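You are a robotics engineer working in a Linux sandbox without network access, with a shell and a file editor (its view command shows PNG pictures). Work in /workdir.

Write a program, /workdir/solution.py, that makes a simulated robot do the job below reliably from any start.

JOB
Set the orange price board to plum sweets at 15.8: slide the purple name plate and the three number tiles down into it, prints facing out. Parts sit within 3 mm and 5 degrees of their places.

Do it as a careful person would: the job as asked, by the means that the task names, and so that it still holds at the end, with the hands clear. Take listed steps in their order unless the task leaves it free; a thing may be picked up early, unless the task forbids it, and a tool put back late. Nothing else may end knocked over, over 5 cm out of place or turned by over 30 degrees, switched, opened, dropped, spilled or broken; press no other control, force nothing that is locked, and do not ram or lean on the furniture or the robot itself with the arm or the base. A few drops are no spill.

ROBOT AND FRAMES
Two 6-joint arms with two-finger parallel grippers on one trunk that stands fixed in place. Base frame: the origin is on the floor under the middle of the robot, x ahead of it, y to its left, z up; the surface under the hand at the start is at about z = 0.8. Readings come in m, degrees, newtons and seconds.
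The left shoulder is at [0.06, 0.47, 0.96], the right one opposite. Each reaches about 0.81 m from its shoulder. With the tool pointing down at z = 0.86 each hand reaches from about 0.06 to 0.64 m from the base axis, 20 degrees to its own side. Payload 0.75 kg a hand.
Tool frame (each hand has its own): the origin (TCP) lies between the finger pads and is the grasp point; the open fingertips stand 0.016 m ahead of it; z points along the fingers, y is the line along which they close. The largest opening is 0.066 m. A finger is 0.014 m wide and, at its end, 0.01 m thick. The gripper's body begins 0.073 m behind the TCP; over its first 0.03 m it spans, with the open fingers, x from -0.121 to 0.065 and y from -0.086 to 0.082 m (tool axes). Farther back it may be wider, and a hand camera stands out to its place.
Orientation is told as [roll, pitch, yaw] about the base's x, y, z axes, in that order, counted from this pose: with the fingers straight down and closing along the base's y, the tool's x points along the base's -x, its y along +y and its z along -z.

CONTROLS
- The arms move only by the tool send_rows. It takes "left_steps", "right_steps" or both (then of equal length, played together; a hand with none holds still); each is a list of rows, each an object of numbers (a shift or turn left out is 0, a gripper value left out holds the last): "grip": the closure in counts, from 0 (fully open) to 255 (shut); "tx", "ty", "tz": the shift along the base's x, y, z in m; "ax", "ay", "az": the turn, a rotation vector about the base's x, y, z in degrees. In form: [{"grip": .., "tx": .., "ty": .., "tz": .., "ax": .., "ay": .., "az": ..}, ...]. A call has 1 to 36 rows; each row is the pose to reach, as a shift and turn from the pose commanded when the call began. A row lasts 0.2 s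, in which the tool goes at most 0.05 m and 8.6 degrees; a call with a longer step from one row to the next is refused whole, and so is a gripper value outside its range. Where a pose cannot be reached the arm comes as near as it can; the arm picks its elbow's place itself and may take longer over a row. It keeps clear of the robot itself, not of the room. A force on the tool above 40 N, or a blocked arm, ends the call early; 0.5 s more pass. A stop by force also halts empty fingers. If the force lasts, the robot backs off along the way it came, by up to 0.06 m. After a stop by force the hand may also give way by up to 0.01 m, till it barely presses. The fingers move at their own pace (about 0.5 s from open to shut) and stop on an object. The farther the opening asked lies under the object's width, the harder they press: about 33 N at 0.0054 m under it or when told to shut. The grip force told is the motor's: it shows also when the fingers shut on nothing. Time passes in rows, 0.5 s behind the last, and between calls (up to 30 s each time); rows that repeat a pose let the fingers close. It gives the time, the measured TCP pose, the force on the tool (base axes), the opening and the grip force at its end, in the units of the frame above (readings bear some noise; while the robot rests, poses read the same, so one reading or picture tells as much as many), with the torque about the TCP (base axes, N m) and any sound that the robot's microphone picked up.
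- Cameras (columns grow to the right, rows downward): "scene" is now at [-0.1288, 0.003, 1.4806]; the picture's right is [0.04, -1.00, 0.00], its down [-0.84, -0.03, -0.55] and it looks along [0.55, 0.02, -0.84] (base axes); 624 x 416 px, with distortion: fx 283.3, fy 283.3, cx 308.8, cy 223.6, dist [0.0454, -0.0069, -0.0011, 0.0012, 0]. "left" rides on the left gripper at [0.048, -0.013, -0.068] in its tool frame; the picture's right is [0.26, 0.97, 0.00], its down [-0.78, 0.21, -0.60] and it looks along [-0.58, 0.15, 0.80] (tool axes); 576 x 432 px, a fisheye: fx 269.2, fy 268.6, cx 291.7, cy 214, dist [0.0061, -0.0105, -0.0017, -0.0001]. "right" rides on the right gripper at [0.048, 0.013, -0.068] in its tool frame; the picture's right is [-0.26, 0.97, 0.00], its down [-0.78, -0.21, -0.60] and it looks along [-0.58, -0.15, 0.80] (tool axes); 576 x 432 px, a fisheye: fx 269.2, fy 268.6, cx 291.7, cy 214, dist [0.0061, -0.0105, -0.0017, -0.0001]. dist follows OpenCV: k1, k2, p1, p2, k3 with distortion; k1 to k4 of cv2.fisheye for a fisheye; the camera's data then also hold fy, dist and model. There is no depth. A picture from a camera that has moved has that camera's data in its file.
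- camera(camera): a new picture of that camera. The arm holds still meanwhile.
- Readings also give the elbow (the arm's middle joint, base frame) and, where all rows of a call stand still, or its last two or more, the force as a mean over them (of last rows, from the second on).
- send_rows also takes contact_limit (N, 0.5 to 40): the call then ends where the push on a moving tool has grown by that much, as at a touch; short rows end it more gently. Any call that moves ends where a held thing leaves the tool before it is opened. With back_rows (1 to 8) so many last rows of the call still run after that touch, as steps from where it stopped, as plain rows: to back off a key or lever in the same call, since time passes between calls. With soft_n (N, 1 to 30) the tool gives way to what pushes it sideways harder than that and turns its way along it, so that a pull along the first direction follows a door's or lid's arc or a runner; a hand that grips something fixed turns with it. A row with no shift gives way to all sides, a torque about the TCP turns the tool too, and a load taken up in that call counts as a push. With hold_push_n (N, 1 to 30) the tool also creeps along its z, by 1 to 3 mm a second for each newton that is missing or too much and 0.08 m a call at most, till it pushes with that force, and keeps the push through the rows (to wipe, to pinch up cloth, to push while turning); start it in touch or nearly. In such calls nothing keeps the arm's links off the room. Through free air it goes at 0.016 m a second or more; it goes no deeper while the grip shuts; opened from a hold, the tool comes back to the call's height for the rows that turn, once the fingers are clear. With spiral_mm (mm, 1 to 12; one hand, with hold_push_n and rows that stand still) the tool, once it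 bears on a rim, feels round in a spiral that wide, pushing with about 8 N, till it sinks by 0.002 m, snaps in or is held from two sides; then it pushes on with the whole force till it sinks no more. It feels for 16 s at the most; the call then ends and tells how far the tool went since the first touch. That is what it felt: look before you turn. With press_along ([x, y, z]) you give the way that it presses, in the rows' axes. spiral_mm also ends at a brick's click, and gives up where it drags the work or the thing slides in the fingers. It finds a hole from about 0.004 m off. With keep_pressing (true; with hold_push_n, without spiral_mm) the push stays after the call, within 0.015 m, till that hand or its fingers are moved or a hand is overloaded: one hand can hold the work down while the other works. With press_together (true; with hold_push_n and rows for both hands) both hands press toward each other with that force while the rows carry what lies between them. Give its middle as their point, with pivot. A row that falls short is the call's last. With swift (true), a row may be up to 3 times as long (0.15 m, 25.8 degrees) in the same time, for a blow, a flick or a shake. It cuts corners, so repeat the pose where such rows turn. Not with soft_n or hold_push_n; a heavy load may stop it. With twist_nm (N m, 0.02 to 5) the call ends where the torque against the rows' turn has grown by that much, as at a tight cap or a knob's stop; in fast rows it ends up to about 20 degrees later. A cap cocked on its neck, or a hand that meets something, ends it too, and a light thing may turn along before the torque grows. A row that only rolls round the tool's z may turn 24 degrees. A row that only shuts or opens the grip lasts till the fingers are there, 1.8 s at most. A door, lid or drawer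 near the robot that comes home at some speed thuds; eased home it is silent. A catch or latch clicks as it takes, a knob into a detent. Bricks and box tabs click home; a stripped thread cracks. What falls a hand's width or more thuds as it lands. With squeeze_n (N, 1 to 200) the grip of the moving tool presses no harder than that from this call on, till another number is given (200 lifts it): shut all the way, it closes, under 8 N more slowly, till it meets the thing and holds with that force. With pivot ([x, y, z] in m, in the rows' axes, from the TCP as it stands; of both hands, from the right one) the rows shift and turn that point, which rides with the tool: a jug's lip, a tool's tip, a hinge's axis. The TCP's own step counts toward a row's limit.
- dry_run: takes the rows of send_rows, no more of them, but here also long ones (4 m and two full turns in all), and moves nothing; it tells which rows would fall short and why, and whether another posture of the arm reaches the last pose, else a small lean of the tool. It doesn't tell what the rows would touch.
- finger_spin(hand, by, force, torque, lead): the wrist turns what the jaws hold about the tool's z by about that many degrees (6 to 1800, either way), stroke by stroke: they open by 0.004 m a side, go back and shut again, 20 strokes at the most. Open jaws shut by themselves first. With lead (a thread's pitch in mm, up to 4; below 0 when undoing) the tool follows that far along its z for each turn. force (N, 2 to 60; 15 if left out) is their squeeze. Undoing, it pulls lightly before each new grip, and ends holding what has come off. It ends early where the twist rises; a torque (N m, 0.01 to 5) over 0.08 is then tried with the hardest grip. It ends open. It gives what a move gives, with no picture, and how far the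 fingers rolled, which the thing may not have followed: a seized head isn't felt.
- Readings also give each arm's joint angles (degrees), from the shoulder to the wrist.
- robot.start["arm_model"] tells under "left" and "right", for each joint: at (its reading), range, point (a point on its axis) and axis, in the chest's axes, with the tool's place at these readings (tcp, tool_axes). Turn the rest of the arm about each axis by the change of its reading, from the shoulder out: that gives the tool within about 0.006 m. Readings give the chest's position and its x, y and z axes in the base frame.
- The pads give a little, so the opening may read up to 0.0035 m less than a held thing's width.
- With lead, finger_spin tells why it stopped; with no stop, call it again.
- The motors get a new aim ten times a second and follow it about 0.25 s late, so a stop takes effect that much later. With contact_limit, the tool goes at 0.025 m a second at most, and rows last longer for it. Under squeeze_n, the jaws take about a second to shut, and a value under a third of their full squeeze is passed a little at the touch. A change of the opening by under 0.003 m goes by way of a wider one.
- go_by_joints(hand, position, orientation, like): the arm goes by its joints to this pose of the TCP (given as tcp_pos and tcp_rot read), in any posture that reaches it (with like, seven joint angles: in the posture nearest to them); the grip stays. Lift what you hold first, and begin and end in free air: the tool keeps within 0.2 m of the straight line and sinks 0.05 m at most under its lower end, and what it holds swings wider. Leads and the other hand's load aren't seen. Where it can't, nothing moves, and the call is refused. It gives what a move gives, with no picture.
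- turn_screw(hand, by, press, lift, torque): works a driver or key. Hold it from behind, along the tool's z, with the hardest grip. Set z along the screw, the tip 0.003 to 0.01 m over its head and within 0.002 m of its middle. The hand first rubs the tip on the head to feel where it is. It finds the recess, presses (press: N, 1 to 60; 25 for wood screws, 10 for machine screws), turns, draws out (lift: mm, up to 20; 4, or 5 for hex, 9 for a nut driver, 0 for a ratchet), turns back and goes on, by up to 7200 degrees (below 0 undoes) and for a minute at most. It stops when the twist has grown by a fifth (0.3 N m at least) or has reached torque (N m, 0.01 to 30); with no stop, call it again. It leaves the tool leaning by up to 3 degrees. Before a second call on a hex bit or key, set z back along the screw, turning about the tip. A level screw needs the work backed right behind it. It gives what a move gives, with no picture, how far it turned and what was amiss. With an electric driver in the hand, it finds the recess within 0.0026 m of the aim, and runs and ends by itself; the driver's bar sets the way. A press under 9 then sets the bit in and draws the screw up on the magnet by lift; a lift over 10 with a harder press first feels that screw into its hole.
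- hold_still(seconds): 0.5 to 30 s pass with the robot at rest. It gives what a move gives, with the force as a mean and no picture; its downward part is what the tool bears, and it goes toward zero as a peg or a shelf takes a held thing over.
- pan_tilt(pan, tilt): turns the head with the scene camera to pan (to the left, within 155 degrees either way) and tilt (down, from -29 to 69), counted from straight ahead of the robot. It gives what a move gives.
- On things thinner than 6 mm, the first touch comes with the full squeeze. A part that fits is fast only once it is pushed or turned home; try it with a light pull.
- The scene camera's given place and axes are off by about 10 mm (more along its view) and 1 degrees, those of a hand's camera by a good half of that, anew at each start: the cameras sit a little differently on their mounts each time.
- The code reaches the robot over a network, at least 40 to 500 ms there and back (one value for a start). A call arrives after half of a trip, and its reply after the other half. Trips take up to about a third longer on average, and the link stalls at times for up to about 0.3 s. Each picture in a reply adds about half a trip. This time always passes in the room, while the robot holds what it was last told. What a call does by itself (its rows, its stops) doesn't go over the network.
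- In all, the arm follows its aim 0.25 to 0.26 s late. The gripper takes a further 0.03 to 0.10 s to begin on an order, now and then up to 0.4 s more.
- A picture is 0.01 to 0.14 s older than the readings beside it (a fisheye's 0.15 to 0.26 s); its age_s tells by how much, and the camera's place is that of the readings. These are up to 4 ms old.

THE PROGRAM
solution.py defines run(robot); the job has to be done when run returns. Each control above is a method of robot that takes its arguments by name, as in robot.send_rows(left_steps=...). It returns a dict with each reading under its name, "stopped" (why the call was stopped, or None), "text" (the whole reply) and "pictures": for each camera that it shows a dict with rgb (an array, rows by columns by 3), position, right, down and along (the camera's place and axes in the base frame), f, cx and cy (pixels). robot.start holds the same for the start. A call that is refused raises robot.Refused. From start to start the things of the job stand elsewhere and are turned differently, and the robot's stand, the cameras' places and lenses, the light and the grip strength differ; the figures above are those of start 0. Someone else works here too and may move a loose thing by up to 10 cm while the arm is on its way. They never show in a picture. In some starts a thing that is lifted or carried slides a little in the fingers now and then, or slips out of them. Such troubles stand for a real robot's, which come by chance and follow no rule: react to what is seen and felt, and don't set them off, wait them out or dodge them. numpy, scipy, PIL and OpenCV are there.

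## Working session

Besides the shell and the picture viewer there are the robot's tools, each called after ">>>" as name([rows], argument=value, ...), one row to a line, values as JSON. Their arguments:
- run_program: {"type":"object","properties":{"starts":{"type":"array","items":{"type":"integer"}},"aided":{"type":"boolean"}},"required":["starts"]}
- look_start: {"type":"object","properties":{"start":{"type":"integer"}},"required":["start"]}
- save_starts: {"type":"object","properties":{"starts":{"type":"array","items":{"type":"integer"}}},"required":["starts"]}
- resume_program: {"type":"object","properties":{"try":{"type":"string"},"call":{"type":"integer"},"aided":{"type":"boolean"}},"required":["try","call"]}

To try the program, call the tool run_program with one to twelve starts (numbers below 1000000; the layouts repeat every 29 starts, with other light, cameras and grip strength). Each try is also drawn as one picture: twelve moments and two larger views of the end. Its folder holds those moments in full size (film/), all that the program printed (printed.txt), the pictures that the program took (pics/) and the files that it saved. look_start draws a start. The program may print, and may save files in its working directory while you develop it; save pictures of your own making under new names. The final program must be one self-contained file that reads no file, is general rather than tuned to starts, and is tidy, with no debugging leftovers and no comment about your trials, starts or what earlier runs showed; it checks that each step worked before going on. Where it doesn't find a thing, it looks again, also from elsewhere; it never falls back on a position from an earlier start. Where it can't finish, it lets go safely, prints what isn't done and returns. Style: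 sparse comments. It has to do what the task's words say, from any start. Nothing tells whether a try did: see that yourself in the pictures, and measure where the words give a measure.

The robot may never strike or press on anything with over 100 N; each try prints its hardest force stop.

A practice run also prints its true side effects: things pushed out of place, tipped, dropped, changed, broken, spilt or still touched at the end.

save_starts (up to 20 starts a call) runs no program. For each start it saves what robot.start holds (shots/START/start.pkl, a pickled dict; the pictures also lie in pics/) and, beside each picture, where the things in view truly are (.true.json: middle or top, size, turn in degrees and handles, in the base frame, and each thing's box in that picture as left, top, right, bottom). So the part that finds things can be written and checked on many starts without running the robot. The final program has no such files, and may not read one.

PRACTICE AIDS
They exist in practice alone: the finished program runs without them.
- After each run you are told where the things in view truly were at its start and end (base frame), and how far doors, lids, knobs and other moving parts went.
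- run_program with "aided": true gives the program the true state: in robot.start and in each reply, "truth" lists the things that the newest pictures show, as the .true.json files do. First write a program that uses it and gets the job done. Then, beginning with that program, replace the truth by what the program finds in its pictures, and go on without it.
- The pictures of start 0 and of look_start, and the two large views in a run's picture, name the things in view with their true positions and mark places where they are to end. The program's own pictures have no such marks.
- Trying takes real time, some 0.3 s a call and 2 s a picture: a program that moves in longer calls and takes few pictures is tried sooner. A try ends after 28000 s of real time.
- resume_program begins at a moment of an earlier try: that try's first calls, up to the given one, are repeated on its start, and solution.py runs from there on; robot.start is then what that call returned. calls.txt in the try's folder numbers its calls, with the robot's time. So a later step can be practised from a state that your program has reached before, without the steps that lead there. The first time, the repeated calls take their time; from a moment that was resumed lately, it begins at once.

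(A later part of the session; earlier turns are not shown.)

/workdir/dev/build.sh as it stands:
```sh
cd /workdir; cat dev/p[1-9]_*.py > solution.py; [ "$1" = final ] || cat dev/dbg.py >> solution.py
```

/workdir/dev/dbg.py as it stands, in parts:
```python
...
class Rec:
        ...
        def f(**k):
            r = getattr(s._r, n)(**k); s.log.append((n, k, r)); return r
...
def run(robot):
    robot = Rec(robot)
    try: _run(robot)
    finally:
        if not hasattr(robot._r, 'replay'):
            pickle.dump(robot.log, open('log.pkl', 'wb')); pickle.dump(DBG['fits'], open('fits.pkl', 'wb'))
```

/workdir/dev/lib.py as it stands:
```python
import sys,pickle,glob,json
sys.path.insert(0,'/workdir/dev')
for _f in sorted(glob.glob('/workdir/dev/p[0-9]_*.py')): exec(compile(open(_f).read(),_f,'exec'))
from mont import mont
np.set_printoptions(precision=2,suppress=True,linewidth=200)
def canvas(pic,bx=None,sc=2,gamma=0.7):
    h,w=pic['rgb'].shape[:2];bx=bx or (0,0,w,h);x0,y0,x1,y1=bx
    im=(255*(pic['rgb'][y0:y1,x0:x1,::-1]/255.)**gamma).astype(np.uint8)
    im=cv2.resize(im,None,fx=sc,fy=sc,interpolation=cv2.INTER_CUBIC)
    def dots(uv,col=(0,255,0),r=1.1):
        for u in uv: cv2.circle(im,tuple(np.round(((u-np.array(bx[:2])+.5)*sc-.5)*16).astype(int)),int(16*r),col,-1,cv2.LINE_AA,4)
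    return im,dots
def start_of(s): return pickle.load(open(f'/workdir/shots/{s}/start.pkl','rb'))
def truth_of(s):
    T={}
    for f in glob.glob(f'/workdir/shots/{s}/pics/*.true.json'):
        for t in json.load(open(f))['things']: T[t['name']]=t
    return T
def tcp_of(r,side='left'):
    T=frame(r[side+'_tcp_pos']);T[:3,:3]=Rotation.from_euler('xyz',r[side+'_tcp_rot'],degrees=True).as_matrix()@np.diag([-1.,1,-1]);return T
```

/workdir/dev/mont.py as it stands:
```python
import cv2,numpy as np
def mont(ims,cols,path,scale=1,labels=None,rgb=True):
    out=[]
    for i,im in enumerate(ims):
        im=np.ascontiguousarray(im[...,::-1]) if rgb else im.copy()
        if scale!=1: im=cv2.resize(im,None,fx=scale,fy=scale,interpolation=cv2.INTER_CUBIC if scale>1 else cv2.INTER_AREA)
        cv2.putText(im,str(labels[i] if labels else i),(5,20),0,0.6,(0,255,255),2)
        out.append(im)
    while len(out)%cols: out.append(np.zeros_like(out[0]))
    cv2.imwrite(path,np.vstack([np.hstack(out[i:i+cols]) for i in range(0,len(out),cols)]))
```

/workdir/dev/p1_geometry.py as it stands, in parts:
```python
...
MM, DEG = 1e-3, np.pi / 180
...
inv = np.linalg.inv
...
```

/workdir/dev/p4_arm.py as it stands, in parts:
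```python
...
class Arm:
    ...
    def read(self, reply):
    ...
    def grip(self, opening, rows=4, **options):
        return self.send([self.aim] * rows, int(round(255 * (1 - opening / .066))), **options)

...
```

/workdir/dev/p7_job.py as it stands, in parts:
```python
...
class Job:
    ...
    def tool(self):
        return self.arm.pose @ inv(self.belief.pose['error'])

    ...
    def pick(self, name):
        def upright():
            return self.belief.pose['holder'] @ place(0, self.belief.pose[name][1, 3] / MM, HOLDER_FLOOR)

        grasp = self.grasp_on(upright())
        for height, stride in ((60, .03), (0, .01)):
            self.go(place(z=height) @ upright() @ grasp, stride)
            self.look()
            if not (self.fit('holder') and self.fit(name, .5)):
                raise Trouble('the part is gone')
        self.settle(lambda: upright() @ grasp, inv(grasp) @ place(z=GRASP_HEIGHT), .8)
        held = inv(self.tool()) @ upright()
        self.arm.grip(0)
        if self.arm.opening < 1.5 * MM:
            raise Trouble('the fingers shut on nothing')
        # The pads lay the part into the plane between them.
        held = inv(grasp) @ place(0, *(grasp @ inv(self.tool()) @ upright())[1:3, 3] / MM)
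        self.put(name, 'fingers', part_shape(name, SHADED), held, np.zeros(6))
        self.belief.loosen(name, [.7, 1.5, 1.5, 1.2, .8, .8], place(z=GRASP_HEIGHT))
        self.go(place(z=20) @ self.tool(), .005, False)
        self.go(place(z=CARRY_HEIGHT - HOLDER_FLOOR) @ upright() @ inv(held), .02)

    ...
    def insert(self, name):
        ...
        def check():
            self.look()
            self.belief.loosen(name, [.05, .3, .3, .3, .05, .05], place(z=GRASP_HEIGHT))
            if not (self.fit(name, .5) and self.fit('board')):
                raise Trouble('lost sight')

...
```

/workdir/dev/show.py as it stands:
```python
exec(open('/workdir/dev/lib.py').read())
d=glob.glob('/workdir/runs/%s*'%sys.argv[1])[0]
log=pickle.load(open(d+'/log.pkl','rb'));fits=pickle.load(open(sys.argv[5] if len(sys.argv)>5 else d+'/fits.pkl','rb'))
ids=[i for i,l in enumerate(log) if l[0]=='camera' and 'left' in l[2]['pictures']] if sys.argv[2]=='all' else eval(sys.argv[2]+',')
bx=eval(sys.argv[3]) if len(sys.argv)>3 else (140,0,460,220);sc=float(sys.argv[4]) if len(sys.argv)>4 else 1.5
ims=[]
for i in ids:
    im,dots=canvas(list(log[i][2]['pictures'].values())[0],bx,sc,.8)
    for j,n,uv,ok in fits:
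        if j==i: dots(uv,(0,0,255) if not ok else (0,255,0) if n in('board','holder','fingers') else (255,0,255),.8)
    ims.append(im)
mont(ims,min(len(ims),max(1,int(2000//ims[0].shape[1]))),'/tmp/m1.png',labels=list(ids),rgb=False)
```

```bash
cd /workdir; cut -c1-175 runs/008_start0/printed.txt | sed 's/ sd \[[^]]*\]//' | head -62; python dev/show.py 008 all "(140,0,460,240)" 0.9
```

```text
4 go [278.0 204.0 1020.0] miss [-1.6 2.5 -3.4 0.4 0.3 0.2] F [2.6 -1.9 1.8] w 66.2
5 FIT fingers ok q 0.96 n 143 v [4.5 1.5 4.3 -0.8 0.5 -0.1] chi 1.9 pose [3.0 -6.9 84.4 30.8 25.0 -72.1] E 
5 FIT holder ok q 0.68 n 271 v [11.6 -0.6 -3.8 -0.0 -0.2 -0.1] chi 1.1 pose [337.8 203.7 800.0 0.0 0.0 -0.0] E [-1.9 -0.2 4.6 0.0 -0.2 0.0]
5 FIT purple ok q 0.97 n 38 v [-0.2 1.6 0.5 -0.3 -1.6 -0.1] chi 0.6 pose [-0.0 -72.1 5.0 -0.0 -1.2 -0.0] E 
5 FIT green ok q 0.73 n 52 v [0.4 -2.2 -0.6 -0.1 -1.1 -0.1] chi 1.1 pose [0.0 189.8 5.0 0.0 -0.9 -0.1] E 
5 FIT 1 ok q 0.90 n 41 v [0.0 0.6 -0.1 -0.1 5.9 -0.0] chi 1.8 pose [0.0 -1.2 5.0 -0.0 4.9 -0.0] E 
5 FIT 2 ok q 0.79 n 38 v [0.1 -3.3 -0.4 0.1 4.7 0.1] chi 1.9 pose [0.0 -146.2 5.0 0.0 4.1 0.0] E 
5 FIT 3 ok q 0.87 n 54 v [0.0 1.0 -0.2 -0.0 4.4 -0.0] chi 1.4 pose [0.0 57.4 5.0 0.0 3.9 -0.0] E 
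5 FIT 5 ok q 0.56 n 39 v [-0.0 -3.9 0.1 0.0 3.4 0.0] chi 1.9 pose [0.0 -203.0 5.0 0.0 3.2 0.0] E 
5 FIT 8 ok q 0.83 n 46 v [0.0 2.6 -0.1 -0.1 3.7 -0.1] chi 1.5 pose [0.0 115.7 5.0 -0.0 3.3 -0.0] E 
5 FIT board ok q 0.90 n 162 v [-1.3 1.6 -0.5 -0.0 0.1 0.8] chi 0.5 pose [441.4 260.7 800.0 0.0 -0.0 0.5] E [-4.7 1.1 3.2 0.6 2.3 0.3]
6 go [344.9 135.7 940.0] miss [-1.9 2.8 -8.4 0.9 0.9 0.1] F [-4.6 4.6 -1.2] w 66.2
7 FIT holder ok q 0.91 n 174 v [-3.7 -9.4 0.4 -3.7 0.9 -0.1] chi 1.4 pose [344.0 206.0 800.0 -0.0 0.0 0.1] E [-6.5 -0.1 -1.7 1.4 -1.4 0.3]
7 FIT purple ok q 0.92 n 106 v [-0.5 0.8 0.8 0.2 3.1 0.1] chi 1.2 pose [-0.0 -72.2 5.0 0.0 -3.7 0.1] E 
8 go [346.1 134.6 880.0] miss [0.9 -0.4 0.7 0.0 -0.3 -0.2] F [0.2 -0.9 2.0] w 66.2
9 FIT holder ok q 1.00 n 184 v [-0.0 -0.4 0.2 -0.2 -0.1 0.4] chi 1.3 pose [345.5 205.3 800.0 0.0 0.0 0.8] E [-5.4 3.9 -2.8 4.4 -1.5 0.4]
9 FIT purple ok q 0.86 n 120 v [-0.1 0.1 0.1 0.1 0.0 0.1] chi 0.5 pose [-0.1 -72.2 5.0 0.0 -3.8 0.1] E 
10 go [346.7 135.2 880.0] miss [0.1 0.5 -1.0 0.0 0.0 0.0] F [6.0 -4.9 -2.1] w 66.2
12 go [347.1 135.7 899.0] miss [0.2 0.7 -1.5 0.4 0.2 0.3] F [0.0 -0.9 -2.4] w 2.9
13 go [345.7 207.5 984.1] miss [0.9 -0.1 0.9 0.0 -0.3 -0.3] F [1.6 -1.4 -2.5] w 2.9
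14 go [415.2 338.3 984.0] miss [-0.9 -0.1 -0.5 -0.2 0.1 0.1] F [-5.6 1.1 -2.0] w 2.9
15 FIT purple ok q 0.65 n 106 v [-1.3 -1.2 0.2 -0.2 0.4 -0.2] chi 1.4 pose [0.8 3.0 73.9 -7.8 -0.4 0.2] E 
15 FIT board ok q 0.83 n 179 v [4.7 -8.5 1.2 -1.5 -0.7 -0.3] chi 1.6 pose [442.5 259.6 800.0 -0.0 -0.0 0.4] E [-7.3 4.9 -1.7 3.6 -3.0 0.1]
16 go [442.7 337.8 974.8] miss [-0.2 -0.8 -0.7 -0.0 0.2 0.1] F [-6.6 1.5 -1.4] w 2.9
17 FIT purple ok q 0.62 n 124 v [0.0 -0.1 0.8 -0.2 -0.1 -0.1] chi 0.9 pose [0.9 2.9 73.1 -7.6 -0.2 0.2] E 
17 FIT board ok q 0.80 n 175 v [0.4 -0.3 -0.4 -0.1 -0.2 -0.0] chi 0.7 pose [442.7 259.3 800.0 -0.0 -0.0 0.3] E [-7.1 4.7 -1.2 3.5 -3.1 0.1]
18 go [443.1 337.5 949.1] miss [1.1 1.2 0.3 0.1 -0.2 0.3] F [-0.1 -0.5 2.1] w 2.9
19 FIT purple ok q 0.72 n 121 v [-0.0 0.0 0.9 -0.2 -0.1 -0.0] chi 0.8 pose [1.0 2.7 72.3 -7.4 -0.2 0.3] E 
19 FIT board ok q 0.82 n 169 v [-0.3 0.3 -0.2 -0.0 -0.0 0.1] chi 0.9 pose [442.6 259.4 800.0 -0.0 -0.0 0.4] E [-6.8 4.4 -1.1 3.5 -3.1 0.1]
20 go [443.1 337.3 942.2] miss [0.4 0.0 -1.0 -0.0 -0.0 -0.0] F [-0.2 1.0 2.2] w 2.9
21 FIT purple ok q 0.68 n 97 v [-0.1 0.1 1.1 -0.2 -0.0 -0.0] chi 1.0 pose [1.2 2.3 71.2 -7.2 -0.1 0.3] E 
21 FIT board ok q 0.77 n 148 v [0.2 0.1 -0.1 0.0 -0.1 0.1] chi 0.6 pose [442.7 259.3 800.0 -0.0 -0.0 0.4] E [-6.6 4.1 -0.9 3.4 -3.1 0.1]
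22 go [443.3 336.9 939.2] miss [-0.3 -0.5 0.4 0.1 0.2 0.1] F [0.8 0.4 2.5] w 2.9
23 go [443.3 336.9 939.2] miss [-0.2 -0.7 -0.4 -0.0 0.0 0.1] F [6.9 -3.6 -0.4] w 2.9
24 go [443.3 336.9 939.2] miss [-0.6 -0.6 -0.2 -0.0 0.1 0.1] F [1.4 -1.6 -2.7] w 2.9
25 go [443.3 336.9 939.2] miss [0.2 -0.6 0.0 -0.0 -0.1 -0.1] F [3.3 -1.0 -0.4] w 2.9
26 go [443.3 336.9 935.2] miss [-0.4 -1.9 2.3 -0.3 -0.1 -0.3] F [-4.0 -0.3 4.0] w 2.9
27 go [443.3 336.9 930.2] miss [-0.7 -3.4 0.0 -0.5 -0.2 -0.1] F [-2.7 -3.2 1.3] w 2.9
28 go [443.3 336.9 925.2] miss [-0.8 -3.6 1.2 -0.4 0.0 -0.1] F [-0.6 -2.5 2.8] w 2.9
29 go [443.3 336.9 915.2] miss [-1.1 -3.4 0.4 -0.5 -0.2 -0.3] F [-0.6 -1.5 3.5] w 2.9
30 go [443.3 336.9 905.2] miss [-1.1 -3.4 0.8 -0.4 0.0 -0.2] F [-1.1 -2.5 2.2] w 2.9
31 go [443.3 336.9 895.2] miss [-1.1 -3.2 0.9 -0.4 -0.2 -0.3] F [-1.3 -2.1 4.4] w 2.9
32 go [443.3 336.9 888.2] miss [-1.3 -3.4 1.7 -0.5 0.1 -0.0] F [-2.9 -1.6 4.7] w 2.9
33 go [443.3 336.9 883.7] miss [-0.6 -3.5 5.9 -0.6 -0.1 0.1] F [-2.1 -0.3 14.1] w 2.9
35 go [441.6 334.3 929.9] miss [0.3 0.7 -0.2 0.0 -0.2 0.0] F [0.7 0.5 -3.5] w 24.8
37 FIT board ok q 0.76 n 344 v [0.3 0.0 0.7 -0.4 -0.0 0.2] chi 1.1 pose [442.5 259.7 800.0 -0.0 -0.0 0.5] E [-6.1 4.4 -1.3 3.3 -3.4 -0.0]
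37 FIT purple ok q 0.73 n 89 v [-0.4 -0.1 0.4 0.1 -0.6 0.0] chi 1.3 pose [-0.4 75.2 14.3 0.1 -0.6 -0.0] E 
38 go [441.6 334.9 985.0] miss [-0.4 0.3 -0.2 -0.0 0.2 -0.0] F [0.4 -0.7 -2.3] w 66.0
39 go [345.9 205.8 940.0] miss [0.7 1.7 0.1 0.3 -0.2 -0.2] F [1.7 0.5 2.5] w 66.0
40 FIT holder ok q 0.87 n 187 v [-1.9 3.6 0.6 1.1 0.2 -0.1] chi 1.4 pose [346.0 204.8 800.0 0.0 0.0 -0.1] E [-5.3 2.7 -2.0 3.5 -2.3 -0.2]
40 FIT 1 ok q 0.91 n 54 v [-0.2 0.9 0.3 -0.0 3.0 0.1] chi 3.4 pose [0.1 -1.1 4.9 -0.0 4.3 0.1] E 
41 go [344.2 205.6 880.0] miss [1.3 -0.5 -0.3 -0.5 -0.2 -0.0] F [-0.8 -0.4 2.5] w 66.0
42 FIT holder ok q 0.98 n 147 v [-1.3 -0.2 0.5 0.1 -0.0 0.3] chi 1.3 pose [344.1 204.6 800.0 0.0 0.0 -0.1] E [-4.4 7.5 -2.8 5.2 -2.2 -0.9]
42 FIT 1 ok q 0.94 n 97 v [-0.0 -0.5 -0.4 -0.1 -0.1 0.0] chi 0.9 pose [0.0 -1.1 4.9 -0.0 4.6 0.1] E 
43 go [344.1 205.5 880.0] miss [-2.2 1.1 -0.5 0.4 0.5 0.2] F [4.5 -2.8 -2.5] w 66.0
44 go [344.1 205.5 880.0] miss [-0.2 0.6 0.5 0.1 0.2 0.1] F [3.4 -2.6 -2.1] w 66.0
46 go [345.0 205.4 901.5] miss [1.4 -0.9 1.1 -0.1 -0.2 0.2] F [0.5 -0.8 -3.6] w 2.9
47 go [344.1 206.2 986.5] miss [0.9 -0.8 0.4 -0.2 -0.2 0.1] F [0.9 -0.5 -3.3] w 2.9
48 go [414.9 273.1 986.4] miss [0.3 -0.5 -0.8 0.0 0.0 -0.0] F [-7.0 1.9 -2.1] w 2.9
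49 FIT 1 ok q 0.88 n 69 v [-1.1 -0.2 0.0 -0.1 0.7 -0.3] chi 0.9 pose [0.2 1.7 76.5 -7.9 -0.6 0.2] E 
49 FIT board ok q 0.99 n 219 v [3.5 -5.3 0.5 -0.8 -1.2 -0.7] chi 2.1 pose [439.8 258.0 800.0 -0.0 -0.0 -0.2] E [-6.8 7.1 -2.1 3.8 -3.0 -0.3]
50 go [439.9 272.6 977.4] miss [-0.2 0.7 -0.3 0.1 0.2 -0.1] F [-5.7 2.7 -1.3] w 2.9Traceback (most recent call last):
  File "/workdir/dev/show.py", line 3, in <module>
    log=pickle.load(open(d+'/log.pkl','rb'));fits=pickle.load(open(sys.argv[5] if len(sys.argv)>5 else d+'/fits.pkl','rb'))
                    ~~~~^^^^^^^^^^^^^^^^^^^
FileNotFoundError: [Errno 2] No such file or directory: '/workdir/runs/008_start0/log.pkl'
```

```bash
cd /workdir; ls -la runs/008_start0 runs/006_start0; ls runs/008_start0/pics | head -8; du -sh runs/*; head -5 runs/008_start0/calls.txt | cut -c1-200; cat runs/008_start0/pics/$(ls runs/008_start0/pics | grep json | sed -n 5p)
```

```text
runs/006_start0:
total 18296
drwxr-xr-x 4 agent agent     4096 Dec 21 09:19 .
drwxr-xr-x 8 agent agent     4096 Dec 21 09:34 ..
-rw-r--r-- 1 agent agent      852 Jan  1  1970 calls.txt
drwxr-xr-x 2 agent agent     4096 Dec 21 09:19 film
-rw-r--r-- 1 agent agent  1259770 Jan  1  1970 film.png
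-rw-r--r-- 1 agent agent 17425913 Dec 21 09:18 log.pkl
drwxr-xr-x 2 agent agent     4096 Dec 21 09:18 pics
-rw-r--r-- 1 agent agent     2593 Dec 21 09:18 printed.txt
-rw-r--r-- 1 agent agent    19920 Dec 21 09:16 solution.py

runs/008_start0:
total 1352
drwxr-xr-x 4 agent agent    4096 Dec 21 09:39 .
drwxr-xr-x 8 agent agent    4096 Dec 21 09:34 ..
-rw-r--r-- 1 agent agent    2914 Jan  1  1970 calls.txt
drwxr-xr-x 2 agent agent    4096 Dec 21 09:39 film
-rw-r--r-- 1 agent agent 1299522 Jan  1  1970 film.png
drwxr-xr-x 2 agent agent    4096 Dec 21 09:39 pics
-rw-r--r-- 1 agent agent   18128 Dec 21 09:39 printed.txt
-rw-r--r-- 1 agent agent   33675 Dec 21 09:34 solution.py
000_left.json
000_left.png
000_right.json
000_right.png
000_scene.json
000_scene.png
002_scene.json
002_scene.png
968K	runs/002_start1
26M	runs/004_start0
52M	runs/005_start0
27M	runs/006_start0
7.1M	runs/007_start0
14M	runs/008_start0
1 2.4 s go_by_joints
2 2.8 s camera
3 5.2 s go_by_joints
4 6.3 s send_rows
5 6.7 s camera
{"position": [0.214, 0.1927, 1.0698], "right": [-0.252, 0.9659, -0.0592], "down": [0.5964, 0.2032, 0.7765], "along": [0.7621, 0.1604, -0.6273], "f": 269.2, "cx": 291.7, "cy": 214.0, "fy": 268.6, "dist": [0.0061, -0.0105, -0.0017, -0.0001], "model": "fisheye", "age_s": 0.223}
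```

```bash
cd /workdir; python - <<'E'
s=open('dev/p7_job.py').read()
s=s.replace("""        held = inv(self.tool()) @ upright()
        self.arm.grip(0)""","""        part = upright()
        self.arm.grip(0)""")
s=s.replace("inv(self.tool()) @ upright())[1:3, 3] / MM)","inv(self.tool()) @ part)[1:3, 3] / MM)").replace("@ upright() @ inv(held), .02)","@ part @ inv(held), .02)")
open('dev/p7_job.py','w').write(s)
s=open('dev/dbg.py').read()
s=s.replace("pickle.dump(robot.log,","pickle.dump([(n, k, {**r, 'pictures': {c: {a: b for a, b in p.items() if a != 'rgb'} for c, p in r.get('pictures', {}).items()}}) for n, k, r in robot.log],")
open('dev/dbg.py','w').write(s)
s=open('dev/show.py').read()
s=s.replace("log=pickle.load(open(d+'/log.pkl','rb'))","log=load_log(d)")
open('dev/show.py','w').write(s)
open('dev/lib.py','a').write('''
def run_dir(n): return glob.glob('/workdir/runs/%03d_*'%int(n))[0]
def load_log(d):
    log=pickle.load(open(d+'/log.pkl','rb'))
    for i,(n,k,r) in enumerate(log):
        for c,p in r.get('pictures',{}).items():
            if 'rgb' not in p: p['rgb']=cv2.imread(d+'/pics/%03d_%s.png'%(i,c))[...,::-1].copy()
    return log
''')
E
sh dev/build.sh
```

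```text
(no output)
```

>>> run_program(starts=[1])

```text
start 1: the program ran to its end; ended at 30 s after 17 calls; force stops 0; side effects: pb plum is still touched; picture: runs/009_start1/film.png
truly, at the start (base frame, m): purple name plate middle [0.326, 0.181, 0.845], turned -94.0 degrees; number one tile middle [0.336, 0.253, 0.845], turned -94.0 degrees; number five tile middle [0.32, 0.05, 0.845], turned -94.0 degrees; number eight tile middle [0.345, 0.369, 0.845], turned -94.0 degrees; number two tile middle [0.325, 0.108, 0.845], turned -94.0 degrees; number three tile middle [0.34, 0.311, 0.845], turned -94.0 degrees; green name plate middle [0.346, 0.442, 0.845], turned -94.0 degrees; green sweet middle [0.558, -0.109, 0.851], turned -124.0 degrees; green sweet middle [0.55, -0.087, 0.825], turned -1.0 degrees; green sweet middle [0.571, -0.036, 0.839], turned 54.0 degrees; green sweet middle [0.548, -0.145, 0.853], turned -168.0 degrees; tile holder middle [0.334, 0.253, 0.808], turned -94.0 degrees; green tub lid middle [0.58, 0.08, 0.864], turned -90.0 degrees; green sweet middle [0.572, -0.054, 0.837], turned 171.0 degrees; green sweet middle [0.57, -0.059, 0.818], turned 98.0 degrees; green sweet middle [0.568, -0.124, 0.823], turned -60.0 degrees
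truly, at the end (base frame, m): purple name plate middle [0.403, 0.331, 0.95], turned -88.0 degrees; number one tile middle [0.335, 0.253, 0.845], turned -95.0 degrees; number five tile middle [0.32, 0.05, 0.845], turned -95.0 degrees; number eight tile middle [0.344, 0.369, 0.845], turned -95.0 degrees; number three tile middle [0.341, 0.311, 0.845], turned -95.0 degrees; green name plate middle [0.345, 0.442, 0.845], turned -95.0 degrees; price board middle [0.445, 0.25, 0.833], turned -90.0 degrees; tile holder middle [0.332, 0.253, 0.808], turned -95.0 degrees; number two tile middle [0.324, 0.108, 0.845], turned -95.0 degrees; tongs middle [0.676, 0.339, 0.815], turned 0.0 degrees; sweet scoop middle [0.65, 0.215, 0.821], turned 2.0 degrees; green tub lid middle [0.58, 0.08, 0.864], turned -90.0 degrees; tub with the green lid middle [0.58, 0.08, 0.833], turned -90.0 degrees; top drawer middle [0.59, 0.298, 0.688], slid to 0.0 (shut 0.0, open 0.695); spray bottle trigger middle [0.753, 0.5, 1.025], turned to -0.0 degrees (shut 0.0, open 20.0); purple tub lid middle [0.72, 0.08, 0.864], turned -90.0 degrees
truly, parts that move: top drawer slides from 0 (shut) to 695 (open) mm: 0 at the start, 0 to 0 on the way, 0 at the end; spray bottle trigger turns from 0 (shut) to 20 (open) degrees: -0 at the start, -0 to -0 on the way, -0 at the end
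urple ok q 0.67 n 60 v [0.1 -1.8 -0.3 0.3 -0.8 0.2] chi 0.7 sd [0.5 0.6 0.9 0.5 0.4 0.3] pose [-0.0 -61.1 5.0 -0.0 -0.6 0.1] E 
5 FIT green ok q 0.65 n 57 v [0.0 0.1 -0.0 -0.0 -2.9 0.0] chi 0.9 sd [0.8 1.0 1.9 0.5 0.5 0.3] pose [-0.0 197.5 5.0 -0.0 -2.3 0.0] E 
5 FIT 1 ok q 0.61 n 44 v [0.1 2.8 -0.3 -0.4 6.2 -0.1] chi 2.1 sd [0.4 0.5 0.8 0.4 0.4 0.3] pose [0.0 13.1 5.0 -0.0 5.0 0.0] E 
5 FIT 2 ok q 0.64 n 45 v [-0.1 -4.7 0.1 0.1 6.4 -0.0] chi 2.7 sd [0.5 0.9 1.0 0.4 0.6 0.3] pose [-0.0 -136.6 5.0 0.0 5.6 -0.0] E 
5 FIT 3 ok q 0.63 n 43 v [0.1 2.2 -0.2 -0.2 3.6 -0.0] chi 1.4 sd [0.5 0.4 0.9 0.4 0.5 0.3] pose [0.0 69.3 5.0 -0.0 3.2 0.0] E 
5 FIT 5 NO q 0.44 n 39 v [-0.2 -2.7 0.1 0.0 2.5 -0.0] chi 1.3 sd [0.6 2.0 1.1 0.4 1.2 0.3] pose [0.0 -191.5 5.0 0.0 0.0 0.0] E 
5 FIT 8 ok q 0.67 n 42 v [0.1 0.4 -0.1 -0.0 2.7 -0.0] chi 0.9 sd [0.5 0.7 1.1 0.4 0.5 0.3] pose [0.0 123.8 5.0 -0.0 2.4 0.0] E 
5 FIT board ok q 0.79 n 188 v [-7.9 -0.1 -3.5 0.1 1.2 -3.6] chi 1.8 sd [0.9 0.5 1.1 0.3 0.5 0.4] pose [438.8 249.4 800.0 -0.0 -0.0 7.4] E [-4.1 1.9 0.7 1.4 1.7 0.7]
6 go [327.9 174.5 940.0] miss [-1.8 2.9 -6.9 0.8 0.5 0.2] F [-4.6 3.2 0.6] w 66.0
7 FIT holder ok q 0.99 n 164 v [-7.2 4.3 -2.1 -3.7 0.9 -0.5] chi 2.0 sd [0.5 2.7 1.3 0.8 2.1 0.1] pose [328.5 240.2 800.0 -0.0 0.0 0.7] E [3.6 -5.1 -2.2 2.3 -2.0 0.8]
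7 FIT purple ok q 0.97 n 117 v [-0.0 -3.1 0.2 0.8 0.8 -0.1] chi 1.2 sd [0.3 0.6 0.7 0.4 0.3 0.1] pose [0.0 -63.5 5.0 0.0 -3.5 0.1] E 
8 go [328.5 177.5 880.1] miss [0.9 -2.1 -0.0 0.1 -0.3 -0.4] F [0.7 -1.2 2.4] w 66.0
9 FIT holder ok q 0.96 n 210 v [0.6 -0.1 -0.7 -1.1 -0.2 0.8] chi 3.1 sd [0.2 1.6 0.5 0.3 0.7 0.1] pose [327.7 240.6 800.0 -0.0 -0.0 1.3] E [-0.1 -2.1 -2.5 2.9 -2.2 0.7]
9 FIT purple ok q 0.86 n 160 v [-0.2 1.8 0.3 0.0 0.2 0.0] chi 1.8 sd [0.2 0.5 0.3 0.3 0.2 0.1] pose [-0.1 -64.5 5.1 0.1 -3.7 0.1] E 
10 go [329.6 178.5 880.0] miss [-0.7 -0.8 0.6 -0.3 0.0 0.2] F [4.2 -5.1 -0.6] w 66.0
11 go [329.6 178.5 880.0] miss [-0.0 -1.5 0.9 -0.3 0.0 -0.0] F [-3.8 3.6 0.1] w 66.0
12 go [329.6 178.5 880.0] miss [-0.6 -0.0 0.5 0.0 0.1 -0.2] F [0.7 -2.2 -0.9] w 66.0
14 go [329.2 179.5 899.0] miss [0.0 0.2 0.6 -0.0 -0.0 0.1] F [0.3 -0.4 -3.5] w 3.0
15 go [329.6 179.7 984.0] miss [0.4 1.3 1.3 0.1 0.1 -0.2] F [-0.3 -1.0 -3.2] w 3.0
16 go [406.1 328.9 984.0] miss [0.3 -1.0 -0.2 -0.2 -0.1 -0.0] F [-5.1 1.2 -2.2] w 3.0
17 FIT purple NO q 0.44 n 153 v [0.3 -0.3 0.9 -1.2 -0.2 0.8] chi 1.7 sd [0.3 0.4 1.0 0.4 0.2 0.3] pose [-0.0 3.2 74.0 -8.0 -0.0 0.0] E 
Not done: lost sight
```

```bash
cd /workdir; head -3 runs/009_start1/printed.txt; python dev/show.py 009 5 "(30,0,530,230)" 3.9; mv /tmp/m1.png /tmp/m2.png; python dev/show.py 009 7,9,17 "(220,0,410,230)" 3.4; python -c "
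import cv2,numpy as np
a=cv2.imread('/tmp/m2.png');b=cv2.imread('/tmp/m1.png');cv2.imwrite('/tmp/m1.png',np.vstack([a[:,:b.shape[1]],b]))"
```

```text
4 go [266.1 268.2 1020.0] miss [-2.0 3.0 -4.3 0.7 0.7 0.2] F [4.3 -2.6 1.8] w 66.0
5 FIT fingers ok q 0.95 n 199 v [5.2 -2.2 -13.2 -0.5 0.6 0.7] chi 3.0 sd [0.1 0.1 0.2 0.3 0.2 0.2] pose [-0.9 2.6 70.1 31.2 24.5 -71.5] E 
5 FIT holder ok q 0.63 n 288 v [14.0 -0.2 0.0 -0.8 -1.3 0.1] chi 1.0 sd [0.4 3.5 0.9 0.9 1.9 0.3] pose [316.7 234.0 800.0 -0.0 0.0 -0.2] E [-1.7 0.8 2.0 0.6 -1.3 -0.5]Traceback (most recent call last):
  File "/workdir/dev/show.py", line 3, in <module>
    log=load_log(d);fits=pickle.load(open(sys.argv[5] if len(sys.argv)>5 else d+'/fits.pkl','rb'))
  File "<string>", line 24, in load_log
FileNotFoundError: [Errno 2] No such file or directory: '/workdir/runs/009_start1/log.pkl'
Traceback (most recent call last):
  File "/workdir/dev/show.py", line 3, in <module>
    log=load_log(d);fits=pickle.load(open(sys.argv[5] if len(sys.argv)>5 else d+'/fits.pkl','rb'))
  File "<string>", line 24, in load_log
FileNotFoundError: [Errno 2] No such file or directory: '/workdir/runs/009_start1/log.pkl'
[ WARN:0@0.085] global loadsave.cpp:275 findDecoder imread_('/tmp/m1.png'): can't open/read file: check file path/integrity
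Traceback (most recent call last):
  File "<string>", line 3, in <module>
    a=cv2.imread('/tmp/m2.png');b=cv2.imread('/tmp/m1.png');cv2.imwrite('/tmp/m1.png',np.vstack([a[:,:b.shape[1]],b]))
                                                                                                      ^^^^^^^
AttributeError: 'NoneType' object has no attribute 'shape'
```

```bash
cd /workdir; sed -i "s/if not hasattr(robot._r, 'replay'):/if type(robot._r).__name__ != 'Replay':/" dev/dbg.py; sed -i "s/self.fit(name, .5) and self.fit('board')/self.fit(name, .3) and self.fit('board', .5)/" dev/p7_job.py; sed -i 's/^    try: _run(robot)/    import sys; out = sys.stdout; sys.stdout = open("dbg.txt", "w") if type(robot._r).__name__ != "Replay" else out\n    try: _run(robot)/; s/^    finally:\n        if type/XX/' dev/dbg.py; cat >> dev/dbg.py <<'E'
            sys.stdout.close(); sys.stdout = out
            print(''.join(l for l in open('dbg.txt') if not l[0].isdigit()))
E
sh dev/build.sh; tail -12 solution.py
```

```text
        print(len(self.robot.log) - 1, 'go', _f(T[:3, 3] / MM), 'miss', _f(gap(self.tool() @ p, T @ p) / UNITS), 'F', _f(self.arm.force), 'w %.1f' % (self.arm.opening / MM))
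Job.go = _go2
_run = run
def run(robot):
    robot = Rec(robot)
    import sys; out = sys.stdout; sys.stdout = open("dbg.txt", "w") if type(robot._r).__name__ != "Replay" else out
    try: _run(robot)
    finally:
        if type(robot._r).__name__ != 'Replay':
            pickle.dump([(n, k, {**r, 'pictures': {c: {a: b for a, b in p.items() if a != 'rgb'} for c, p in r.get('pictures', {}).items()}}) for n, k, r in robot.log], open('log.pkl', 'wb')); pickle.dump(DBG['fits'], open('fits.pkl', 'wb'))
            sys.stdout.close(); sys.stdout = out
            print(''.join(l for l in open('dbg.txt') if not l[0].isdigit()))
```

>>> run_program(starts=[1])

```text
start 1: the program ran to its end; ended at 239 s after 152 calls; force stops 0; side effects: none; picture: runs/010_start1/film.png
truly, at the start (base frame, m): purple name plate middle [0.326, 0.181, 0.845], turned -94.0 degrees; number one tile middle [0.336, 0.253, 0.845], turned -94.0 degrees; number five tile middle [0.32, 0.05, 0.845], turned -94.0 degrees; number eight tile middle [0.345, 0.369, 0.845], turned -94.0 degrees; number two tile middle [0.325, 0.108, 0.845], turned -94.0 degrees; number three tile middle [0.34, 0.311, 0.845], turned -94.0 degrees; green name plate middle [0.346, 0.442, 0.845], turned -94.0 degrees; green sweet middle [0.558, -0.109, 0.851], turned -124.0 degrees; green sweet middle [0.55, -0.087, 0.825], turned -1.0 degrees; green sweet middle [0.571, -0.036, 0.839], turned 54.0 degrees; green sweet middle [0.548, -0.145, 0.853], turned -168.0 degrees; tile holder middle [0.334, 0.253, 0.808], turned -94.0 degrees; green tub lid middle [0.58, 0.08, 0.864], turned -90.0 degrees; green sweet middle [0.572, -0.054, 0.837], turned 171.0 degrees; green sweet middle [0.57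, -0.059, 0.818], turned 98.0 degrees; green sweet middle [0.568, -0.124, 0.823], turned -60.0 degrees
truly, at the end (base frame, m): purple name plate middle [0.445, 0.324, 0.854], turned -90.0 degrees; number one tile middle [0.445, 0.262, 0.854], turned -91.0 degrees; number five tile middle [0.445, 0.215, 0.854], turned -90.0 degrees; number eight tile middle [0.445, 0.16, 0.854], turned -90.0 degrees; number three tile middle [0.34, 0.311, 0.845], turned -95.0 degrees; tile holder middle [0.332, 0.253, 0.808], turned -95.0 degrees; number two tile middle [0.323, 0.108, 0.845], turned -95.0 degrees; price board middle [0.445, 0.25, 0.833], turned -90.0 degrees; green name plate middle [0.344, 0.442, 0.845], turned -95.0 degrees; green tub lid middle [0.58, 0.08, 0.864], turned -90.0 degrees; tub with the green lid middle [0.58, 0.08, 0.833], turned -90.0 degrees; sweet scoop middle [0.65, 0.215, 0.821], turned 2.0 degrees; tongs middle [0.676, 0.339, 0.815], turned 0.0 degrees; green sweet middle [0.571, -0.036, 0.839], turned 54.0 degrees; green sweet middle [0.599, -0.022, 0.829], turned 179.0 degrees; top drawer middle [0.59, 0.298, 0.688], slid to 0.0 (shut 0.0, open 0.695)
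truly, parts that move: top drawer slides from 0 (shut) to 695 (open) mm: 0 at the start, 0 to 0 on the way, 0 at the end; spray bottle trigger turns from 0 (shut) to 20 (open) degrees: -0 at the start, -0 to -0 on the way, -0 at the end; second drawer slides from 0 (shut) to 695 (open) mm: 0 at the start, 0 to 0 on the way, 0 at the end
```

```bash
cd /workdir; grep FIT runs/010_start1/dbg.txt | sed 's/ sd \[[^]]*\]//' | awk '$1>15' | cut -c1-150 | head -34; python dev/show.py 010 5 "(30,0,530,230)" 3.9; mv /tmp/m1.png /tmp/m2.png; python dev/show.py 010 7,9,17 "(220,0,410,230)" 3.4; python -c "
import cv2,numpy as np
a=cv2.imread('/tmp/m2.png');b=cv2.imread('/tmp/m1.png');cv2.imwrite('/tmp/m1.png',np.vstack([a[:,:b.shape[1]],b]))"
```

```text
18 FIT purple ok q 0.52 n 148 v [-0.3 -0.0 -0.7 -1.5 -0.4 0.2] chi 2.2 pose [0.8 0.8 74.8 -6.5 0.3 -0.2] E 
18 FIT board ok q 0.86 n 166 v [17.3 -8.1 -0.2 -0.2 -0.9 -2.0] chi 4.0 pose [442.8 247.3 799.9 -0.0 0.0 3.8] E [0.3 9.2 -1.7 2.1 -2.5 -0.7]
20 FIT purple ok q 0.68 n 173 v [-0.7 0.4 0.8 0.1 0.3 -0.2] chi 2.2 pose [1.0 0.5 74.0 -6.6 0.0 0.0] E 
20 FIT board ok q 0.75 n 216 v [-1.6 -1.3 1.2 -0.8 0.0 -0.6] chi 1.8 pose [442.5 246.7 799.9 -0.0 0.0 3.5] E [1.9 8.3 -1.9 2.1 -3.3 -0.4]
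22 FIT purple ok q 0.75 n 173 v [-0.2 0.0 0.2 -0.1 0.1 -0.1] chi 1.1 pose [1.2 0.5 73.8 -6.5 -0.0 0.1] E 
22 FIT board ok q 0.74 n 185 v [0.5 -0.1 -0.3 0.0 -0.2 0.1] chi 1.0 pose [442.5 246.6 799.9 -0.0 0.0 3.5] E [2.0 8.1 -1.7 1.9 -3.2 -0.5]
27 FIT purple ok q 0.74 n 172 v [-0.1 0.0 0.1 -0.0 0.0 -0.1] chi 0.6 pose [1.2 0.4 73.7 -6.5 -0.0 0.2] E 
27 FIT board ok q 0.80 n 183 v [0.1 0.3 -0.0 0.0 -0.1 0.1] chi 0.9 pose [442.3 246.7 799.9 -0.0 0.0 3.5] E [2.0 8.1 -1.7 1.8 -3.2 -0.5]
41 FIT board ok q 0.78 n 380 v [0.6 0.5 0.7 -0.3 -0.0 0.3] chi 2.0 pose [442.0 247.6 799.9 -0.0 -0.0 3.7] E [2.3 8.8 -2.0 1.7 -3.5 -0.5]
41 FIT purple ok q 0.86 n 152 v [-0.5 -0.4 4.2 0.3 -0.6 0.0] chi 2.2 pose [-0.4 74.9 18.1 0.2 -0.6 0.0] E 
44 FIT holder ok q 1.00 n 147 v [-6.4 2.6 1.6 0.4 1.0 1.3] chi 2.5 pose [328.5 242.4 800.1 0.1 -0.0 -2.4] E [2.9 4.2 -3.8 2.3 -3.1 -2.4]
44 FIT 1 ok q 0.70 n 86 v [-0.1 -5.4 -0.2 0.4 0.3 0.1] chi 2.5 pose [-0.1 9.0 5.0 -0.0 2.9 0.1] E 
46 FIT holder ok q 0.97 n 144 v [-0.4 0.6 -0.0 0.2 -0.0 0.4] chi 1.2 pose [327.7 244.0 800.1 0.1 -0.0 -1.6] E [-3.9 5.3 -2.5 2.6 -2.5 -2.0]
46 FIT 1 ok q 0.97 n 115 v [-0.1 0.7 -0.4 -0.2 0.2 0.1] chi 1.4 pose [-0.1 8.7 4.9 -0.0 3.0 0.2] E 
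52 FIT 1 ok q 0.84 n 101 v [-0.9 0.1 -0.2 -0.5 0.7 -0.4] chi 1.1 pose [-0.0 3.2 76.0 -7.5 -0.6 0.3] E 
52 FIT board ok q 0.99 n 255 v [-0.4 -4.2 0.3 -0.7 -0.2 -1.8] chi 2.1 pose [441.8 250.4 799.9 -0.1 -0.0 3.4] E [-3.8 4.7 -2.3 2.6 -3.4 -0.6]
54 FIT 1 ok q 0.81 n 105 v [0.0 -0.1 0.1 -0.1 -0.0 0.0] chi 0.3 pose [-0.0 3.1 75.9 -7.4 -0.6 0.3] E 
54 FIT board ok q 0.97 n 222 v [0.8 -1.0 -0.4 -0.1 -0.3 0.0] chi 1.4 pose [441.7 249.9 799.9 -0.1 -0.0 3.2] E [-3.8 4.6 -1.9 2.3 -3.5 -0.7]
56 FIT 1 ok q 0.81 n 102 v [-0.1 -0.0 0.0 -0.1 0.0 -0.0] chi 0.6 pose [0.0 3.1 75.9 -7.4 -0.6 0.3] E 
56 FIT board ok q 0.96 n 196 v [0.1 -0.1 -0.2 -0.0 -0.1 0.2] chi 1.0 pose [441.7 249.8 799.9 -0.1 -0.0 3.2] E [-3.8 4.4 -1.7 2.2 -3.5 -0.9]
58 FIT 1 ok q 0.84 n 97 v [-0.0 0.1 -0.1 0.1 0.0 -0.0] chi 0.3 pose [0.0 3.1 75.9 -7.5 -0.7 0.3] E 
58 FIT board ok q 0.96 n 188 v [0.2 -0.1 -0.1 -0.0 -0.1 0.1] chi 0.9 pose [441.7 249.9 799.9 -0.1 -0.0 3.2] E [-3.8 4.4 -1.6 2.1 -3.6 -0.9]
74 FIT board ok q 0.95 n 308 v [0.1 0.0 -0.0 0.0 -0.1 0.2] chi 1.3 pose [441.7 249.9 799.9 -0.1 -0.0 3.2] E [-3.8 4.3 -1.6 2.0 -3.6 -1.1]
74 FIT 1 ok q 0.92 n 87 v [-0.2 -0.2 0.4 0.3 -0.0 -0.2] chi 1.0 pose [-0.2 12.6 14.4 0.2 -0.0 -0.2] E 
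77 FIT holder ok q 0.94 n 62 v [-13.7 12.4 8.4 2.0 1.8 -0.0] chi 3.2 pose [327.5 244.0 800.1 0.1 -0.0 -2.6] E [3.4 -2.3 -4.1 3.6 -1.6 -2.1]
77 FIT 5 ok q 0.84 n 74 v [-0.3 -4.3 -0.3 0.2 4.4 0.2] chi 3.1 pose [-0.1 -201.7 5.0 0.0 3.8 0.1] E 
79 FIT holder ok q 0.99 n 92 v [-2.3 2.7 -1.0 -0.3 -0.7 0.1] chi 2.2 pose [327.1 244.0 800.1 0.1 -0.0 -2.6] E [6.1 -1.0 -4.0 4.6 -1.7 -2.6]
79 FIT 5 ok q 0.87 n 113 v [-0.3 -0.9 -0.2 -0.4 0.1 0.2] chi 1.7 pose [-0.3 -203.5 5.0 -0.0 4.9 0.2] E 
88 FIT 5 ok q 0.71 n 109 v [-0.8 -0.5 -0.0 -0.6 0.6 -0.2] chi 1.0 pose [-0.0 1.6 75.8 -7.4 -0.6 0.1] E 
88 FIT board ok q 0.88 n 222 v [11.0 -11.9 -0.3 -1.7 -1.8 -1.0] chi 2.7 pose [441.0 247.4 799.9 -0.1 -0.0 2.0] E [1.1 3.4 -2.8 2.5 -3.8 -1.7]
90 FIT 5 ok q 0.58 n 103 v [-0.1 0.1 -0.1 0.0 -0.0 -0.1] chi 0.6 pose [0.0 1.6 75.9 -7.4 -0.6 0.2] E 
90 FIT board ok q 0.96 n 179 v [0.3 -1.0 -0.3 0.1 -0.2 0.2] chi 1.1 pose [441.0 247.1 799.9 -0.1 -0.0 1.9] E [0.1 3.3 -2.3 2.3 -3.6 -1.9]
92 FIT 5 ok q 0.61 n 104 v [-0.1 -0.0 -0.2 -0.1 -0.0 -0.1] chi 0.9 pose [0.1 1.5 76.1 -7.3 -0.6 0.2] E 
92 FIT board ok q 0.95 n 197 v [-0.2 -0.1 -0.2 0.0 -0.1 0.2] chi 1.0 pose [441.0 247.0 799.9 -0.1 -0.0 1.9] E [0.1 2.8 -2.1 2.1 -3.6 -2.1][ WARN:0@0.611] global loadsave.cpp:275 findDecoder imread_('/workdir/runs/010_start1/pics/007_left.png'): can't open/read file: check file path/integrity
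Traceback (most recent call last):
  File "/workdir/dev/show.py", line 3, in <module>
    log=load_log(d);fits=pickle.load(open(sys.argv[5] if len(sys.argv)>5 else d+'/fits.pkl','rb'))
  File "<string>", line 27, in load_log
TypeError: 'NoneType' object is not subscriptable
mv: cannot stat '/tmp/m1.png': No such file or directory
[ WARN:0@0.603] global loadsave.cpp:275 findDecoder imread_('/workdir/runs/010_start1/pics/007_left.png'): can't open/read file: check file path/integrity
Traceback (most recent call last):
  File "/workdir/dev/show.py", line 3, in <module>
    log=load_log(d);fits=pickle.load(open(sys.argv[5] if len(sys.argv)>5 else d+'/fits.pkl','rb'))
  File "<string>", line 27, in load_log
TypeError: 'NoneType' object is not subscriptable
[ WARN:0@0.056] global loadsave.cpp:275 findDecoder imread_('/tmp/m1.png'): can't open/read file: check file path/integrity
Traceback (most recent call last):
  File "<string>", line 3, in <module>
    a=cv2.imread('/tmp/m2.png');b=cv2.imread('/tmp/m1.png');cv2.imwrite('/tmp/m1.png',np.vstack([a[:,:b.shape[1]],b]))
                                                                                                      ^^^^^^^
AttributeError: 'NoneType' object has no attribute 'shape'
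```

```bash
cd /workdir; ls runs/010_start1/pics | grep png | tr '\n' ' '; grep camera runs/010_start1/calls.txt | cut -d' ' -f1 | tr '\n' ' '
```

```text
000_left.png 000_right.png 000_scene.png 002_scene.png 005_left.png 008_left.png 010_left.png 021_left.png 024_left.png 027_left.png 033_left.png 050_left.png 054_left.png 057_left.png 064_left.png 067_left.png 069_left.png 072_left.png 091_left.png 095_left.png 098_left.png 109_left.png 111_left.png 113_left.png 117_left.png 135_left.png 139_left.png 141_left.png 150_left.png 153_left.png 155_left.png 160_left.png 178_left.png 182_left.png 2 5 7 9 18 20 22 27 41 44 46 52 54 56 58 74 77 79 88 90 92 95 111 114 116 124 126 128 133 149 152 
```

```bash
cd /workdir; python - <<'E'
s=open('dev/lib.py').read()
s=s.replace("    for i,(n,k,r) in enumerate(log):\n        for c,p","    fs=iter(f for f in sorted(glob.glob(d+'/pics/*.png'),key=lambda f:int(f.split('/')[-1].split('_')[0])) if '/000_' not in f)\n    for i,(n,k,r) in enumerate(log):\n        for c,p").replace("cv2.imread(d+'/pics/%03d_%s.png'%(i,c))","cv2.imread(next(fs) if i else d+'/pics/000_%s.png'%c)")
open('dev/lib.py','w').write(s)
E
python dev/show.py 010 5 "(30,0,530,230)" 3.9; mv /tmp/m1.png /tmp/m2.png; python dev/show.py 010 18,27,90 "(220,0,410,230)" 3.4; python -c "
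import cv2,numpy as np
a=cv2.imread('/tmp/m2.png');b=cv2.imread('/tmp/m1.png');cv2.imwrite('/tmp/m1.png',np.vstack([a[:,:b.shape[1]],b]))"
```

```text
(no output)
```

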